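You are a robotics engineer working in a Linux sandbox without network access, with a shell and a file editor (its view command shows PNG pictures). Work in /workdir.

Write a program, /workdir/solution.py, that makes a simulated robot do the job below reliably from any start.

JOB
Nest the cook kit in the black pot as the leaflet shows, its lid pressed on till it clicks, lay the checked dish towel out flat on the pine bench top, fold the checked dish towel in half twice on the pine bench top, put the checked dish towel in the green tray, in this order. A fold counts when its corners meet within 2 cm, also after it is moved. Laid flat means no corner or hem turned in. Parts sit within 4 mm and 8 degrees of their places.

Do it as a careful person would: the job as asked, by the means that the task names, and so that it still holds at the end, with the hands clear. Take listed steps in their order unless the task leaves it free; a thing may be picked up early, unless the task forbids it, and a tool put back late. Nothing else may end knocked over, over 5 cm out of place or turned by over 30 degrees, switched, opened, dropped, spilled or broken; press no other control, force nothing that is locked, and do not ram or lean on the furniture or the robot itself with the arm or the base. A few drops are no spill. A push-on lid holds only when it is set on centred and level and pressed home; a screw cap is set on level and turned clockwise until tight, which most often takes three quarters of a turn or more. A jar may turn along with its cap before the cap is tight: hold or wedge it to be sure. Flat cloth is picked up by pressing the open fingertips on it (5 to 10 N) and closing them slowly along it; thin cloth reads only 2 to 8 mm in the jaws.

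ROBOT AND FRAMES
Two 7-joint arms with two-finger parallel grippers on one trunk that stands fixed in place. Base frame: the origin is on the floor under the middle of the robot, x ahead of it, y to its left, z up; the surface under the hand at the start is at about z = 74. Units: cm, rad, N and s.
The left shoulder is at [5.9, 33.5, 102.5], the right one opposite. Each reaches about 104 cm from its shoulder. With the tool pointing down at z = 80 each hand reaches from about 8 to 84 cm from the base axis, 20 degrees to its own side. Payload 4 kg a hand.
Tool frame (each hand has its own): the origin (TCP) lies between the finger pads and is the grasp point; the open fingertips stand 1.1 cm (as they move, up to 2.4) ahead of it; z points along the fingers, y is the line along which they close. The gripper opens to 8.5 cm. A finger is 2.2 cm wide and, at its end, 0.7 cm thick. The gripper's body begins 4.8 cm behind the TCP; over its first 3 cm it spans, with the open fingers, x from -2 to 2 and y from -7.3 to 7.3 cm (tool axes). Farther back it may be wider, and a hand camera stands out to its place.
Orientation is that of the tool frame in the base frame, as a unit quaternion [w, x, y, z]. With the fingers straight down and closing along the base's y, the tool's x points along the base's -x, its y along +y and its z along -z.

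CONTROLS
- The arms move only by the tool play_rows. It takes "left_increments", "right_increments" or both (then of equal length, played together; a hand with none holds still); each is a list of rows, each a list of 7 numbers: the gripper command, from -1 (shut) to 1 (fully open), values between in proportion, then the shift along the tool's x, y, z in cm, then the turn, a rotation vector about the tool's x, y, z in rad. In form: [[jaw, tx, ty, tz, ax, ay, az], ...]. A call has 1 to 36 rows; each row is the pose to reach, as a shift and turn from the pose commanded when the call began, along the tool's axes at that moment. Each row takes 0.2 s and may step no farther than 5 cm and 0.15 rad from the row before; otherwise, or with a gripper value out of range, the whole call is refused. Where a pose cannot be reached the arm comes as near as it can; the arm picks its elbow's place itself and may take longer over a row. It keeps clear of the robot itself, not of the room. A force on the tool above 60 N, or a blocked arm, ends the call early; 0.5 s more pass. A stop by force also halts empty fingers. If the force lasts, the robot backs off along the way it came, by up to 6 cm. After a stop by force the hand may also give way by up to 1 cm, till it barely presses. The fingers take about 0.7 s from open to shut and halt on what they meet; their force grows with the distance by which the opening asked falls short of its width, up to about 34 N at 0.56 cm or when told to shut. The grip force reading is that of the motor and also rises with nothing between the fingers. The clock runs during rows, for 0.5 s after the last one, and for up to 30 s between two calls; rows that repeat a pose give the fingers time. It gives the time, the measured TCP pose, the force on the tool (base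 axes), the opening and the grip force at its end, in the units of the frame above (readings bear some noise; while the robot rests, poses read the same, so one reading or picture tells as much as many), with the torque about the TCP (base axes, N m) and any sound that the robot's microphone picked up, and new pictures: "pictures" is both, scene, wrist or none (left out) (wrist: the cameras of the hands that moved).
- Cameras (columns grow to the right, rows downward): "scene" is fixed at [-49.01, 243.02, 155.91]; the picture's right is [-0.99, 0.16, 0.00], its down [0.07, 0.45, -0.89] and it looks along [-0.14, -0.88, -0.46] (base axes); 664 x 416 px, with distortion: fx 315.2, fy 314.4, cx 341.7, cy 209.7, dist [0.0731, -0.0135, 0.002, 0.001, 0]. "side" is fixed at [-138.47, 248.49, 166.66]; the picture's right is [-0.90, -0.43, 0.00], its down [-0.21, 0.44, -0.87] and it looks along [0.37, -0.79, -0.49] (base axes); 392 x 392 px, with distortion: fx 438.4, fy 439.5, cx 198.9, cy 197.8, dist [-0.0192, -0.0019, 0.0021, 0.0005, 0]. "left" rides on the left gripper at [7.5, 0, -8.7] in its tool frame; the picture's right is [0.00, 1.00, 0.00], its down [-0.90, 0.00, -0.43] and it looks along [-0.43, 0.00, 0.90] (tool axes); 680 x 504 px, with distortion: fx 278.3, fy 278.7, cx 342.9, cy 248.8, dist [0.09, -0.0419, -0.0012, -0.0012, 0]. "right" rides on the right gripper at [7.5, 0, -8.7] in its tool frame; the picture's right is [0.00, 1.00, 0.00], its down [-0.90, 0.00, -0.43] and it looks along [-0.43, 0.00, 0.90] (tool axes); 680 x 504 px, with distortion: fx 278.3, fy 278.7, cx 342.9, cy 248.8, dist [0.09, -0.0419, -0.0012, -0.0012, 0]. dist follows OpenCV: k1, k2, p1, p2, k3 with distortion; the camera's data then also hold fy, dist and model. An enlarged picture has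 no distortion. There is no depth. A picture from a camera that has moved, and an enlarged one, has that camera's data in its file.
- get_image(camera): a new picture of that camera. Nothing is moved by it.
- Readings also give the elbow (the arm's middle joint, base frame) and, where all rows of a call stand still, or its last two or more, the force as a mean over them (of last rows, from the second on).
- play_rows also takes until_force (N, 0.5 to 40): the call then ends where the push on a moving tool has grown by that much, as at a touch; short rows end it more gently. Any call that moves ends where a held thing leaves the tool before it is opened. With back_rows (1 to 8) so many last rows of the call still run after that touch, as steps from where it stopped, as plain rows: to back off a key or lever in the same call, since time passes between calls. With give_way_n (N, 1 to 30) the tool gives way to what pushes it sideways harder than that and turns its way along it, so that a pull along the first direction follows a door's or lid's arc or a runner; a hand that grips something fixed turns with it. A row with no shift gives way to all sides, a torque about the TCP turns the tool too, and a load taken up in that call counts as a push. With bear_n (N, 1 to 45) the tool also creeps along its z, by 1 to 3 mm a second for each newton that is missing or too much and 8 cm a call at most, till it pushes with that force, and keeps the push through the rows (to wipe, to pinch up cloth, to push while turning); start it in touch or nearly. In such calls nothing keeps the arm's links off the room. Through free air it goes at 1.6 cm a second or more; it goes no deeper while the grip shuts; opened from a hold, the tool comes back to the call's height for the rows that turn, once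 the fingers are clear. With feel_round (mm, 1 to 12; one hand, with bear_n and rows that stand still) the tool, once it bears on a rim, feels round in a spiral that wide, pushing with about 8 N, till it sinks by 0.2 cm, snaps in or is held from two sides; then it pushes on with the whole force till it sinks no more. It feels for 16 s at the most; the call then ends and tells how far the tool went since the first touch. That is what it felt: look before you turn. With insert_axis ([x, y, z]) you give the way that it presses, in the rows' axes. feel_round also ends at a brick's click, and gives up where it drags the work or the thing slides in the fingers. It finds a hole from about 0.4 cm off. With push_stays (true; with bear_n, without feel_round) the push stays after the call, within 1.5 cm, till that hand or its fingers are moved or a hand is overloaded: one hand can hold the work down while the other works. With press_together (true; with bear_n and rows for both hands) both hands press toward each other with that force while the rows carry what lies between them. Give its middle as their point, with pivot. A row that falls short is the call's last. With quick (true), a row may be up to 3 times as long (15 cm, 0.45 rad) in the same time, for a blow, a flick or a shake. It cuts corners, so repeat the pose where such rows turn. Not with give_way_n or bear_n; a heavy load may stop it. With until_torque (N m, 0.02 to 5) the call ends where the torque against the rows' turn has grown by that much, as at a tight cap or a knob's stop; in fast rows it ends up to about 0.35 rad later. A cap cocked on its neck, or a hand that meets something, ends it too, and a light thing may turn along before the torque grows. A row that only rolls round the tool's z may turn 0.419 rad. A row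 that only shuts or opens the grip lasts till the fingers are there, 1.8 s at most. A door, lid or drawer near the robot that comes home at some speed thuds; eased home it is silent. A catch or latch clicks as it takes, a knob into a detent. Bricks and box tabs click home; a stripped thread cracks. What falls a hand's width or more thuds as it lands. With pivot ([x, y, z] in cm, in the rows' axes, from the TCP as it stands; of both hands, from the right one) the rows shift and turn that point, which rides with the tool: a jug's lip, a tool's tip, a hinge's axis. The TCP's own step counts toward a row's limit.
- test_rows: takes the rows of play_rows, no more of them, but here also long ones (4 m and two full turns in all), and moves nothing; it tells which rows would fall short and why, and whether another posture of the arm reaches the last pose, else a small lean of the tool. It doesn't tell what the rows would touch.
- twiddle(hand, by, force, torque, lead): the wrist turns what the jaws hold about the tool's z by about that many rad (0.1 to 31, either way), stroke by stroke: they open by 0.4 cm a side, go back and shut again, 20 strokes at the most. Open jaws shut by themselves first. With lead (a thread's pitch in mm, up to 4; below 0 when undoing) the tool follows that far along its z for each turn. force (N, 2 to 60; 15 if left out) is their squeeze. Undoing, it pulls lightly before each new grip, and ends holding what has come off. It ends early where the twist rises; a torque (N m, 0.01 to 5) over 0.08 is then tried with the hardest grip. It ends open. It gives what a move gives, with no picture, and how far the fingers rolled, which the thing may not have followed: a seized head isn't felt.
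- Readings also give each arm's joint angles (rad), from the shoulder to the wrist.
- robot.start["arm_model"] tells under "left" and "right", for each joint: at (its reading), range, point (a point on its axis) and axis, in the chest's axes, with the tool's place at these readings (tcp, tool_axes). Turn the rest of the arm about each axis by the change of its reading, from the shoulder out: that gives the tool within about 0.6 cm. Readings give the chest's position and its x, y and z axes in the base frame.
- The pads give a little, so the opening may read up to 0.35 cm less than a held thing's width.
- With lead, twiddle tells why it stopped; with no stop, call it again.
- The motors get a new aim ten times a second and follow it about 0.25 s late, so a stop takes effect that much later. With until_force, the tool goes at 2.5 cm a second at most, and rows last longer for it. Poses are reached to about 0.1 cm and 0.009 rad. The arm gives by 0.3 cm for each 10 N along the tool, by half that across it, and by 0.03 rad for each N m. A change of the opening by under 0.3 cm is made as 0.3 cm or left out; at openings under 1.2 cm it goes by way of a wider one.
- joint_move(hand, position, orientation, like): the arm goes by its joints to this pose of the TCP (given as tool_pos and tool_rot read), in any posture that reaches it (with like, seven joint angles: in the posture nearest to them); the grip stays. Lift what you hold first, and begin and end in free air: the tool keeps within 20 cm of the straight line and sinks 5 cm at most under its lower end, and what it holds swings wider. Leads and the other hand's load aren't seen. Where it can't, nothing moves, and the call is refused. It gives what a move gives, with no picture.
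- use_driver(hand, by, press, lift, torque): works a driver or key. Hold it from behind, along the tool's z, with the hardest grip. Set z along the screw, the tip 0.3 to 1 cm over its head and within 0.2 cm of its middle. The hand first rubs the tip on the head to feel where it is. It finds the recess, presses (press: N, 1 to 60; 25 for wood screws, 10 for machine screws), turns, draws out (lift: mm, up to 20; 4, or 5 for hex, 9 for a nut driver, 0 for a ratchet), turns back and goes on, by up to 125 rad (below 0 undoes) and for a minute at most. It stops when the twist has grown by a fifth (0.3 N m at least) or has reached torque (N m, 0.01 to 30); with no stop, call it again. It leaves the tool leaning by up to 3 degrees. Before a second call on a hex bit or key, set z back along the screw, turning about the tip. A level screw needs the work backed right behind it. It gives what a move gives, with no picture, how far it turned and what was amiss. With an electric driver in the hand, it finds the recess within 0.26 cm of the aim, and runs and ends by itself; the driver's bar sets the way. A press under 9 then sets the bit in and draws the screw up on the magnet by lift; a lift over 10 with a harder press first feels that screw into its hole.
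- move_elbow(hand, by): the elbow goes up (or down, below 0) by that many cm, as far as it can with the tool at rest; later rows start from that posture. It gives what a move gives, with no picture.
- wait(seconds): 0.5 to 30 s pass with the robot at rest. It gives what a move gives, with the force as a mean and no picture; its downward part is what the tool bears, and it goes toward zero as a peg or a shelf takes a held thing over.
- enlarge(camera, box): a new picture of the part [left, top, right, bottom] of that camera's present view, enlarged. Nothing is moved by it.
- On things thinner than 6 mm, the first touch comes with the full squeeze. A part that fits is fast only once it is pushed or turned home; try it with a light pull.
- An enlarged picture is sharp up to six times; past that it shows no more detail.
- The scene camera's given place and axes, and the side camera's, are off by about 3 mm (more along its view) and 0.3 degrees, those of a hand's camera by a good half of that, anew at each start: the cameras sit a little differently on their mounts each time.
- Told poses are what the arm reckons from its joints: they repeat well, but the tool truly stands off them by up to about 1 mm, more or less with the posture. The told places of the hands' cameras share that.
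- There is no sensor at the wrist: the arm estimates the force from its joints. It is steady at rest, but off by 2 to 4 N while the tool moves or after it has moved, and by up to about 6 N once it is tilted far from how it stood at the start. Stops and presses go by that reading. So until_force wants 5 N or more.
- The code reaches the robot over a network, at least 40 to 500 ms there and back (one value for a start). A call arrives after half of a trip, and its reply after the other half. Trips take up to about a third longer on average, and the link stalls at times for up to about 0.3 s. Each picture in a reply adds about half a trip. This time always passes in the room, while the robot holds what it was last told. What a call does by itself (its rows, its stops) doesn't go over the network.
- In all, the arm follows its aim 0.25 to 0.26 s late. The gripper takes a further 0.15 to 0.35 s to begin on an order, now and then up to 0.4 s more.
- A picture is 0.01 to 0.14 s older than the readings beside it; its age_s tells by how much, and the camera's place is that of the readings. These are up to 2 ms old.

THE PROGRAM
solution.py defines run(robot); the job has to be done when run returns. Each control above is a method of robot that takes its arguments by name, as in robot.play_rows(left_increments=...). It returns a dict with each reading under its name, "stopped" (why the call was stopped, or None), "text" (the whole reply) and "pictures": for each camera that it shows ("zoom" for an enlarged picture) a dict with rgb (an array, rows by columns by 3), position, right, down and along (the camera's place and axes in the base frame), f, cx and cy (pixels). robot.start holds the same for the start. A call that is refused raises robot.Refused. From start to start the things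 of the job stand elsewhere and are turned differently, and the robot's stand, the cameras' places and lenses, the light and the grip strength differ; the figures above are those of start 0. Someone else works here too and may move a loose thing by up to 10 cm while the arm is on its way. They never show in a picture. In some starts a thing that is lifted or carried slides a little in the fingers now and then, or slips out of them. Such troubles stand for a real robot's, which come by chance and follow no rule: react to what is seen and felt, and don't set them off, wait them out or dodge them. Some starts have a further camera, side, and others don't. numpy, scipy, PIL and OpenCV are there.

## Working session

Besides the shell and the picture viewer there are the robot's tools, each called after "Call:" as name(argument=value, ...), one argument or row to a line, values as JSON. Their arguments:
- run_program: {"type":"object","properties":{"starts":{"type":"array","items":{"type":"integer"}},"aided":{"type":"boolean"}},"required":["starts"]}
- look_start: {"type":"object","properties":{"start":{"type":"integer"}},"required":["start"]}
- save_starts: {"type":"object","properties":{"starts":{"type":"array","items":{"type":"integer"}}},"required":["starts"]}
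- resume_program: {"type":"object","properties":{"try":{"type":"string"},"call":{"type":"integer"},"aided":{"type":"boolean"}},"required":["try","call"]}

Start 0 reads:
time: 0.0
left_tool_pos: [50.46, 20.14, 100.96]
left_tool_rot: [0.0, 0.0, 1.0, 0.0]
left_force: [0.0, 0.0, 0.0]
left_moment: [0.0, 0.0, 0.0]
left_finger_gap: 8.51
left_grip_force: 0.0
left_joint angles: [-0.14, 0.48, -0.658, 1.457, 0.297, 1.306, 2.601]
left_elbow: [24.8, 36.3, 140.0]
right_tool_pos: [50.28, -20.64, 102.23]
right_tool_rot: [0.0, 0.0, 1.0, 0.0]
right_force: [0.0, 0.0, 0.0]
right_moment: [0.0, 0.0, 0.0]
right_finger_gap: 8.51
right_grip_force: 0.0
right_joint angles: [-0.328, 0.569, -1.012, 1.436, 0.483, 1.4, 2.449]
right_elbow: [26.79, -40.99, 138.2]
chest position: [0.01, -0.0, 102.47]
chest axes: [[1.0, 0.0004, 0.0], [-0.0004, 1.0, 0.0], [0.0, 0.0, 1.0]]
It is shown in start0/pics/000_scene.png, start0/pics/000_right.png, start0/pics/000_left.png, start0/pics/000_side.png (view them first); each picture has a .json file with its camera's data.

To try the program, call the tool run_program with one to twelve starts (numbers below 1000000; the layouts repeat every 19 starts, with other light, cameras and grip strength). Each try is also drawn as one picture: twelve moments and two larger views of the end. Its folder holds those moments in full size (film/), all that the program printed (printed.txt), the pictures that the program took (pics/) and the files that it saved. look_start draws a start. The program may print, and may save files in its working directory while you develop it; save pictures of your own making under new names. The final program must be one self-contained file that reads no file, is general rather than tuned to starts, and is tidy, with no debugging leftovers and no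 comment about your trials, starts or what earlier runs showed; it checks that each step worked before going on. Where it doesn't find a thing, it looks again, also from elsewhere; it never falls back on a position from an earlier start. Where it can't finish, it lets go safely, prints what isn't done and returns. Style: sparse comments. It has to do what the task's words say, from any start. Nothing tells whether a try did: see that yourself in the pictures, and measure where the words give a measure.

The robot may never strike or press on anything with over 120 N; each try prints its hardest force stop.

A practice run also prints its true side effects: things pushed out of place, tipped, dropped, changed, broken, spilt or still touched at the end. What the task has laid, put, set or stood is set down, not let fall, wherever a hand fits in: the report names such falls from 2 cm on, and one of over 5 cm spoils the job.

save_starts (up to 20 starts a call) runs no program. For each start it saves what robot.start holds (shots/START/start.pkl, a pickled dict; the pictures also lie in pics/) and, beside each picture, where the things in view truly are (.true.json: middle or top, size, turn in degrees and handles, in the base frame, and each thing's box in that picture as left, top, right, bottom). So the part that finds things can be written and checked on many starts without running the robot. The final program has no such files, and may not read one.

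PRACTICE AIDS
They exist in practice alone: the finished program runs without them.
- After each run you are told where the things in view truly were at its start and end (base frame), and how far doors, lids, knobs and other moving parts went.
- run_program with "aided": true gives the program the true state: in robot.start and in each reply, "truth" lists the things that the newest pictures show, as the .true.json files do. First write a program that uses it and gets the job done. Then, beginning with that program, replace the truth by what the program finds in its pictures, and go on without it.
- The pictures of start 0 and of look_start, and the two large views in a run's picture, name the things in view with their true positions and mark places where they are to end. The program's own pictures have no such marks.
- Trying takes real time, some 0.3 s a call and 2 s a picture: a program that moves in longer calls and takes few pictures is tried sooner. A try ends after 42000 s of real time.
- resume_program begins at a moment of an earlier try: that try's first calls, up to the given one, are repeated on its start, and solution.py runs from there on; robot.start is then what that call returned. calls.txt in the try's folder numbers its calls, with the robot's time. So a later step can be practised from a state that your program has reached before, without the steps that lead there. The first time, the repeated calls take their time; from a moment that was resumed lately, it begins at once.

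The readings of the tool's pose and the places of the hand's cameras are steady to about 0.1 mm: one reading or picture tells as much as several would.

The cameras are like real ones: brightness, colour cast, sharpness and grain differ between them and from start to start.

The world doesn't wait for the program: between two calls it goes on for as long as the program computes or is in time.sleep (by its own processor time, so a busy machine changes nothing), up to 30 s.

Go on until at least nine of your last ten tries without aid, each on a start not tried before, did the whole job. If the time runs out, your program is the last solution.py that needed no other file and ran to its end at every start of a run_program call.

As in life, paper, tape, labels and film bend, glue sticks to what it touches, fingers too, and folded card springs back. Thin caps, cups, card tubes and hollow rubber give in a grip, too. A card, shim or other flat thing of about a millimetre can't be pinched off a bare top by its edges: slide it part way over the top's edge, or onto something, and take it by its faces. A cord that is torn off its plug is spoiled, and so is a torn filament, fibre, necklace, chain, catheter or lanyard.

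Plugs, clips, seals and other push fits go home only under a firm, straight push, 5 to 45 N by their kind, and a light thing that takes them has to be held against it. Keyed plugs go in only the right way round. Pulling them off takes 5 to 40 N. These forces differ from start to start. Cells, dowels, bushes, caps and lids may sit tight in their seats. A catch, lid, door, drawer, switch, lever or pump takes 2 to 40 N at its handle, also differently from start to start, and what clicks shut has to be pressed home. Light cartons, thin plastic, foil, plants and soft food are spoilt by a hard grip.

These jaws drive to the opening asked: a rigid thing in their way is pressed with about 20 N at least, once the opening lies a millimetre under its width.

```bash
cd /workdir; ls -laR . | head -50; cat start0/pics/*.json; nproc; free -g; python3 -c "import numpy, scipy, cv2, PIL; print(numpy.__version__, scipy.__version__, cv2.__version__, PIL.__version__)"
```

```text
.:
total 16
drwxr-xr-x  4 agent agent 4096 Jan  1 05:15 .
drwxr-xr-x 22 root  root  4096 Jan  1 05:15 ..
drwxr-xr-x  2 agent agent 4096 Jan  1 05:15 pics
drwxr-xr-x  3 agent agent 4096 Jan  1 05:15 start0

./pics:
total 8
drwxr-xr-x 2 agent agent 4096 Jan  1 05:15 .
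drwxr-xr-x 4 agent agent 4096 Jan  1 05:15 ..

./start0:
total 12
drwxr-xr-x 3 agent agent 4096 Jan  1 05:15 .
drwxr-xr-x 4 agent agent 4096 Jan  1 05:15 ..
drwxr-xr-x 2 agent agent 4096 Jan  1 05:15 pics

./start0/pics:
total 1620
drwxr-xr-x 2 agent agent   4096 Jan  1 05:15 .
drwxr-xr-x 3 agent agent   4096 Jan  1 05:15 ..
-rw-r--r-- 1 agent agent    271 Jan  1  1970 000_left.json
-rw-r--r-- 1 agent agent 514448 Jan  1  1970 000_left.png
-rw-r--r-- 1 agent agent    272 Jan  1  1970 000_right.json
-rw-r--r-- 1 agent agent 458416 Jan  1  1970 000_right.png
-rw-r--r-- 1 agent agent    273 Jan  1  1970 000_scene.json
-rw-r--r-- 1 agent agent 402369 Jan  1  1970 000_scene.png
-rw-r--r-- 1 agent agent    279 Jan  1  1970 000_side.json
-rw-r--r-- 1 agent agent 251034 Jan  1  1970 000_side.png
{"position": [42.88, 20.1, 109.73], "right": [-0.0009, 1.0, -0.0002], "down": [0.9024, 0.0009, 0.4309], "along": [0.4309, 0.0003, -0.9024], "f": 278.3, "cx": 342.9, "cy": 248.8, "fy": 278.7, "dist": [0.09, -0.0419, -0.0012, -0.0012, 0], "model": "radial", "age_s": 0.013}{"position": [42.86, -20.64, 110.96], "right": [0.0006, 1.0, 0.0005], "down": [0.9019, -0.0007, 0.4321], "along": [0.4321, 0.0003, -0.9019], "f": 278.3, "cx": 342.9, "cy": 248.8, "fy": 278.7, "dist": [0.09, -0.0419, -0.0012, -0.0012, 0], "model": "radial", "age_s": 0.041}{"position": [-49.01, 243.02, 155.91], "right": [-0.9874, 0.1584, 0.0], "down": [0.0722, 0.4501, -0.8901], "along": [-0.141, -0.8788, -0.4559], "f": 315.2, "cx": 341.7, "cy": 209.7, "fy": 314.4, "dist": [0.0731, -0.0135, 0.002, 0.001, 0], "model": "radial", "age_s": 0.105}{"position": [-138.47, 248.49, 166.66], "right": [-0.9036, -0.4283, 0.0], "down": [-0.2085, 0.4399, -0.8735], "along": [0.3741, -0.7893, -0.4869], "f": 438.4, "cx": 198.9, "cy": 197.8, "fy":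 439.5, "dist": [-0.0192, -0.0019, 0.0021, 0.0005, 0], "model": "radial", "age_s": 0.069}2
               total        used        free      shared  buff/cache   available
Mem:               3           0           3           0           0           3
Swap:              0           0           0
2.3.5 1.16.1 4.12.0 12.3.0
```

View /workdir/start0/pics/000_scene.png

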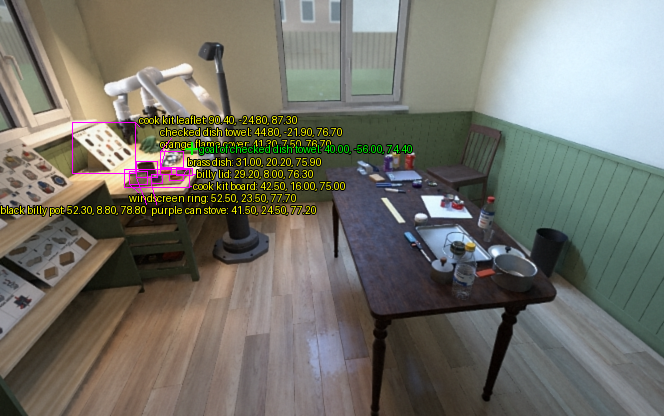

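View /workdir/start0/pics/000_right.png

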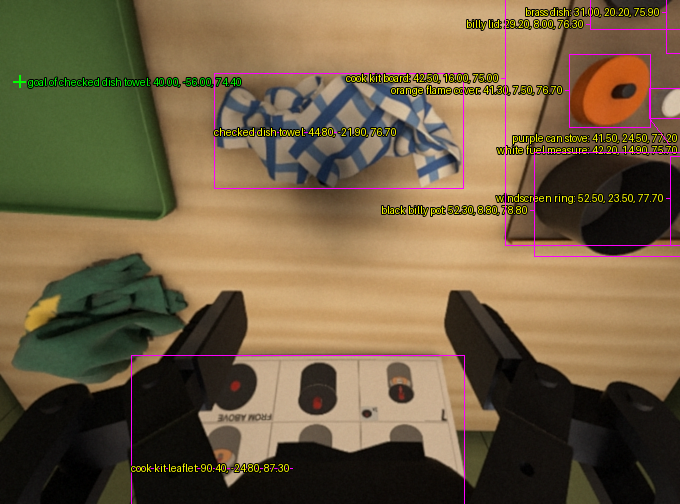

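View /workdir/start0/pics/000_left.png

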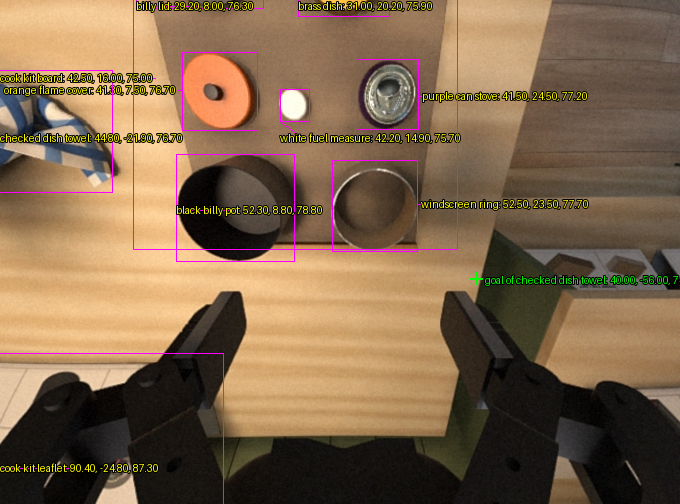

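View /workdir/start0/pics/000_side.png

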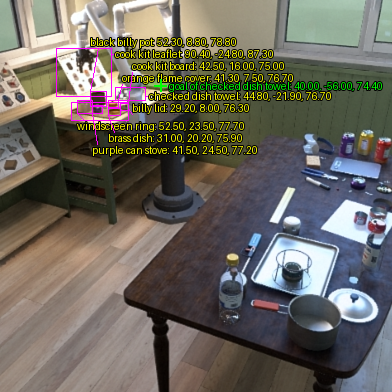

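Call:
save_starts(
  starts=[0,1,2,3,4,5,6,7,8,9,10,11,12,13,14,15,16,17,18],
)

```text
shots/0: start.pkl, pics/000_scene.true.json, pics/000_right.true.json, pics/000_left.true.json, pics/000_side.true.json
shots/1: start.pkl, pics/000_scene.true.json, pics/000_right.true.json, pics/000_left.true.json, pics/000_side.true.json
shots/2: start.pkl, pics/000_scene.true.json, pics/000_right.true.json, pics/000_left.true.json, pics/000_side.true.json
shots/3: start.pkl, pics/000_scene.true.json, pics/000_right.true.json, pics/000_left.true.json, pics/000_side.true.json
shots/4: start.pkl, pics/000_scene.true.json, pics/000_right.true.json, pics/000_left.true.json, pics/000_side.true.json
shots/5: start.pkl, pics/000_scene.true.json, pics/000_right.true.json, pics/000_left.true.json, pics/000_side.true.json
shots/6: start.pkl, pics/000_scene.true.json, pics/000_right.true.json, pics/000_left.true.json, pics/000_side.true.json
shots/7: start.pkl, pics/000_scene.true.json, pics/000_right.true.json, pics/000_left.true.json, pics/000_side.true.json
shots/8: start.pkl, pics/000_scene.true.json, pics/000_right.true.json, pics/000_left.true.json, pics/000_side.true.json
shots/9: start.pkl, pics/000_scene.true.json, pics/000_right.true.json, pics/000_left.true.json, pics/000_side.true.json
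shots/10: start.pkl, pics/000_scene.true.json, pics/000_right.true.json, pics/000_left.true.json, pics/000_side.true.json
shots/11: start.pkl, pics/000_scene.true.json, pics/000_right.true.json, pics/000_left.true.json, pics/000_side.true.json
shots/12: start.pkl, pics/000_scene.true.json, pics/000_right.true.json, pics/000_left.true.json, pics/000_side.true.json
shots/13: start.pkl, pics/000_scene.true.json, pics/000_right.true.json, pics/000_left.true.json, pics/000_side.true.json
shots/14: start.pkl, pics/000_scene.true.json, pics/000_right.true.json, pics/000_left.true.json, pics/000_side.true.json
shots/15: start.pkl, pics/000_scene.true.json, pics/000_right.true.json, pics/000_left.true.json, pics/000_side.true.json
shots/16: start.pkl, pics/000_scene.true.json, pics/000_right.true.json, pics/000_left.true.json, pics/000_side.true.json
shots/17: start.pkl, pics/000_scene.true.json, pics/000_right.true.json, pics/000_left.true.json, pics/000_side.true.json
shots/18: start.pkl, pics/000_scene.true.json, pics/000_right.true.json, pics/000_left.true.json, pics/000_side.true.json
```

```bash
cd /workdir; ls shots/0 shots/0/pics; cat shots/0/pics/000_scene.true.json; echo; python3 -c "
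import pickle
d=pickle.load(open('shots/0/start.pkl','rb'))
for k,v in d.items():
    if k=='pictures':
        for c,p in v.items(): print(c,{a:(b.shape if a=='rgb' else b) for a,b in p.items()})
    else: print(k, v)
"
```

```text
shots/0:
pics
start.pkl

shots/0/pics:
000_left.json
000_left.png
000_left.true.json
000_right.json
000_right.png
000_right.true.json
000_scene.json
000_scene.png
000_scene.true.json
000_side.json
000_side.png
000_side.true.json
{"time_s": 0.0, "things": [{"name": "windscreen ring", "centre": [52.5, 23.5, 77.7], "size": [9.3, 9.3, 5.6], "yaw": -90.0, "tilt": 0, "foot_top_z": [74.9, 80.5], "box": [129, 171, 147, 184]}, {"name": "brass dish", "centre": [31.0, 20.2, 75.9], "size": [7.7, 7.7, 2.0], "yaw": 76.0, "tilt": 0, "foot_top_z": [74.9, 76.9], "box": [169, 174, 183, 180]}, {"name": "purple can stove", "centre": [41.5, 24.5, 77.2], "size": [5.8, 5.8, 4.5], "yaw": -90.0, "tilt": 0, "foot_top_z": [74.9, 79.4], "box": [151, 174, 162, 183]}, {"name": "orange flame cover", "centre": [41.3, 7.5, 76.7], "size": [6.5, 6.5, 3.6], "yaw": -90.0, "tilt": 0, "foot_top_z": [74.9, 78.5], "box": [160, 168, 171, 174]}, {"name": "white fuel measure", "centre": [42.2, 14.9, 75.7], "size": [2.8, 2.8, 1.6], "yaw": 149.0, "tilt": 0, "foot_top_z": [74.9, 76.5]}, {"name": "billy lid", "centre": [29.2, 8.0, 76.3], "size": [10.4, 10.4, 2.8], "yaw": -14.0, "tilt": 0, "foot_top_z": [74.9, 77.7], "box": [176, 168, 192, 175]}, {"name": "checked dish towel", "centre": [44.8, -21.9, 76.7], "corners": [[40.4, -33.0, 74.5], [46.6, -35.7, 74.7], [49.7, -7.1, 75.3], [44.0, -8.9, 74.2]], "top_z": 82.7, "own_corners": [[47.0, -34.4, 74.1], [41.2, -24.8, 74.1], [51.6, -10.4, 74.1], [45.3, -27.0, 80.6]], "lies_open": 0.15, "box": [160, 151, 183, 167]}, {"name": "pine bench top",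 "top": [61.5, -20.5, 74.0], "size": [121.0, 79.0], "yaw": 90.0}, {"name": "camp tray", "top": [40.0, -56.0, 74.4], "size": [28.4, 28.4], "yaw": -93.0}, {"name": "black billy pot", "centre": [52.3, 8.8, 78.8], "size": [10.0, 10.0, 7.8], "yaw": -90.0, "tilt": 0, "foot_top_z": [74.9, 82.7], "box": [136, 161, 157, 177]}, {"name": "cook kit board", "centre": [42.5, 16.0, 75.0], "size": [28.0, 33.0, 2.1], "yaw": -90.0, "tilt": 0, "foot_top_z": [74.0, 76.1], "box": [124, 169, 189, 187]}, {"name": "cook kit leaflet", "centre": [90.4, -24.8, 87.3], "size": [42.0, 19.3, 26.5], "yaw": -90.0, "tilt": 0, "foot_top_z": [74.0, 100.5], "box": [72, 122, 135, 173]}]}
stopped None
text time: 0.0
left_tool_pos: [50.46, 20.14, 100.96]
left_tool_rot: [0.0, 0.0, 1.0, 0.0]
left_force: [0.0, 0.0, 0.0]
left_moment: [0.0, 0.0, 0.0]
left_finger_gap: 8.51
left_grip_force: 0.0
left_joint angles: [-0.14, 0.48, -0.658, 1.457, 0.297, 1.306, 2.601]
left_elbow: [24.8, 36.3, 140.0]
right_tool_pos: [50.28, -20.64, 102.23]
right_tool_rot: [0.0, 0.0, 1.0, 0.0]
right_force: [0.0, 0.0, 0.0]
right_moment: [0.0, 0.0, 0.0]
right_finger_gap: 8.51
right_grip_force: 0.0
right_joint angles: [-0.328, 0.569, -1.012, 1.436, 0.483, 1.4, 2.449]
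right_elbow: [26.79, -40.99, 138.2]
chest position: [0.01, -0.0, 102.47]
chest axes: [[1.0, 0.0004, 0.0], [-0.0004, 1.0, 0.0], [0.0, 0.0, 1.0]]
time 0.0
left_tool_pos [50.46, 20.14, 100.96]
left_tool_rot [0.0, 0.0, 1.0, 0.0]
left_force [0.0, 0.0, 0.0]
left_moment [0.0, 0.0, 0.0]
left_finger_gap 8.51
left_grip_force 0.0
left_joint angles [-0.14, 0.48, -0.658, 1.457, 0.297, 1.306, 2.601]
left_elbow [24.8, 36.3, 140.0]
right_tool_pos [50.28, -20.64, 102.23]
right_tool_rot [0.0, 0.0, 1.0, 0.0]
right_force [0.0, 0.0, 0.0]
right_moment [0.0, 0.0, 0.0]
right_finger_gap 8.51
right_grip_force 0.0
right_joint angles [-0.328, 0.569, -1.012, 1.436, 0.483, 1.4, 2.449]
right_elbow [26.79, -40.99, 138.2]
chest position [0.01, -0.0, 102.47]
chest axes [[1.0, 0.0004, 0.0], [-0.0004, 1.0, 0.0], [0.0, 0.0, 1.0]]
scene {'position': array([-49.01, 243.02, 155.91]), 'right': array([-0.9874,  0.1584,  0.    ]), 'down': array([ 0.0722,  0.4501, -0.8901]), 'along': array([-0.141 , -0.8788, -0.4559]), 'f': 315.2, 'cx': 341.7, 'cy': 209.7, 'fy': 314.4, 'dist': array([ 0.0731, -0.0135,  0.002 ,  0.001 ,  0.    ]), 'model': 'radial', 'age_s': 0.105, 'rgb': (416, 664, 3)}
right {'position': array([ 42.86, -20.64, 110.96]), 'right': array([6.e-04, 1.e+00, 5.e-04]), 'down': array([ 9.019e-01, -7.000e-04,  4.321e-01]), 'along': array([ 4.321e-01,  3.000e-04, -9.019e-01]), 'f': 278.3, 'cx': 342.9, 'cy': 248.8, 'fy': 278.7, 'dist': array([ 0.09  , -0.0419, -0.0012, -0.0012,  0.    ]), 'model': 'radial', 'age_s': 0.041, 'rgb': (504, 680, 3)}
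left {'position': array([ 42.88,  20.1 , 109.73]), 'right': array([-9.e-04,  1.e+00, -2.e-04]), 'down': array([9.024e-01, 9.000e-04, 4.309e-01]), 'along': array([ 4.309e-01,  3.000e-04, -9.024e-01]), 'f': 278.3, 'cx': 342.9, 'cy': 248.8, 'fy': 278.7, 'dist': array([ 0.09  , -0.0419, -0.0012, -0.0012,  0.    ]), 'model': 'radial', 'age_s': 0.013, 'rgb': (504, 680, 3)}
side {'position': array([-138.47,  248.49,  166.66]), 'right': array([-0.9036, -0.4283,  0.    ]), 'down': array([-0.2085,  0.4399, -0.8735]), 'along': array([ 0.3741, -0.7893, -0.4869]), 'f': 438.4, 'cx': 198.9, 'cy': 197.8, 'fy': 439.5, 'dist': array([-0.0192, -0.0019,  0.0021,  0.0005,  0.    ]), 'model': 'radial', 'age_s': 0.069, 'rgb': (392, 392, 3)}
arm_model {'left': {'at': [-0.13998, 0.47927, -0.65799, 1.45805, 0.29636, 1.30516, 2.59984], 'range': [[-3.05433, 3.05433], [-2.19911, 2.19911], [-3.05433, 3.05433], [0.03491, 2.53073], [-3.05433, 3.05433], [-2.04204, 2.04204], [-3.05433, 3.05433]], 'point': [[6.0, 33.0, -12.84], [5.93, 33.53, 0.0], [15.44, 35.52, 18.67], [24.78, 36.32, 37.51], [41.74, 25.41, 32.22], [50.49, 20.13, 29.43], [50.48, 20.11, 12.69]], 'axis': [[0.0, 0.0, -1.0], [-0.1395, 0.9902, 0.0], [0.4567, 0.0643, 0.8873], [0.4269, 0.8592, -0.282], [0.8269, -0.4972, -0.2628], [0.5152, 0.8571, -0.0003], [-0.0004, -0.0001, -1.0]], 'slides': [False, False, False, False, False, False, False], 'tcp': [50.47, 20.11, -1.52], 'tool_axes': [[-1.0, -0.0004, 0.0004], [-0.0004, 1.0, -0.0001], [-0.0004, -0.0001, -1.0]]}, 'right': {'at': [-0.3283, 0.5695, -1.01212, 1.43588, 0.48276, 1.3994, 2.44782], 'range': [[-3.05433, 3.05433], [-2.19911, 2.19911], [-3.05433, 3.05433], [0.03491, 2.53073], [-3.05433, 3.05433], [-2.04204, 2.04204], [-3.05433, 3.05433]], 'point': [[6.0, -33.0, -12.84], [5.83, -33.51, 0.0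], [16.36, -37.77, 17.72], [26.77, -40.96, 35.73], [42.26, -27.38, 32.48], [50.28, -20.7, 30.68], [50.28, -20.68, 13.93]], 'axis': [[0.0, 0.0, 1.0], [0.3224, 0.9466, 0.0], [-0.5104, 0.1739, -0.8422], [-0.5051, 0.732, 0.4572], [-0.7583, -0.6294, 0.1699], [-0.6387, 0.7694, -0.0003], [-0.0008, -0.0002, 1.0]], 'slides': [False, False, False, False, False, False, False], 'tcp': [50.29, -20.67, -0.27], 'tool_axes': [[-1.0, 0.0009, -0.0008], [0.0009, 1.0, 0.0002], [0.0008, 0.0002, -1.0]]}}
```

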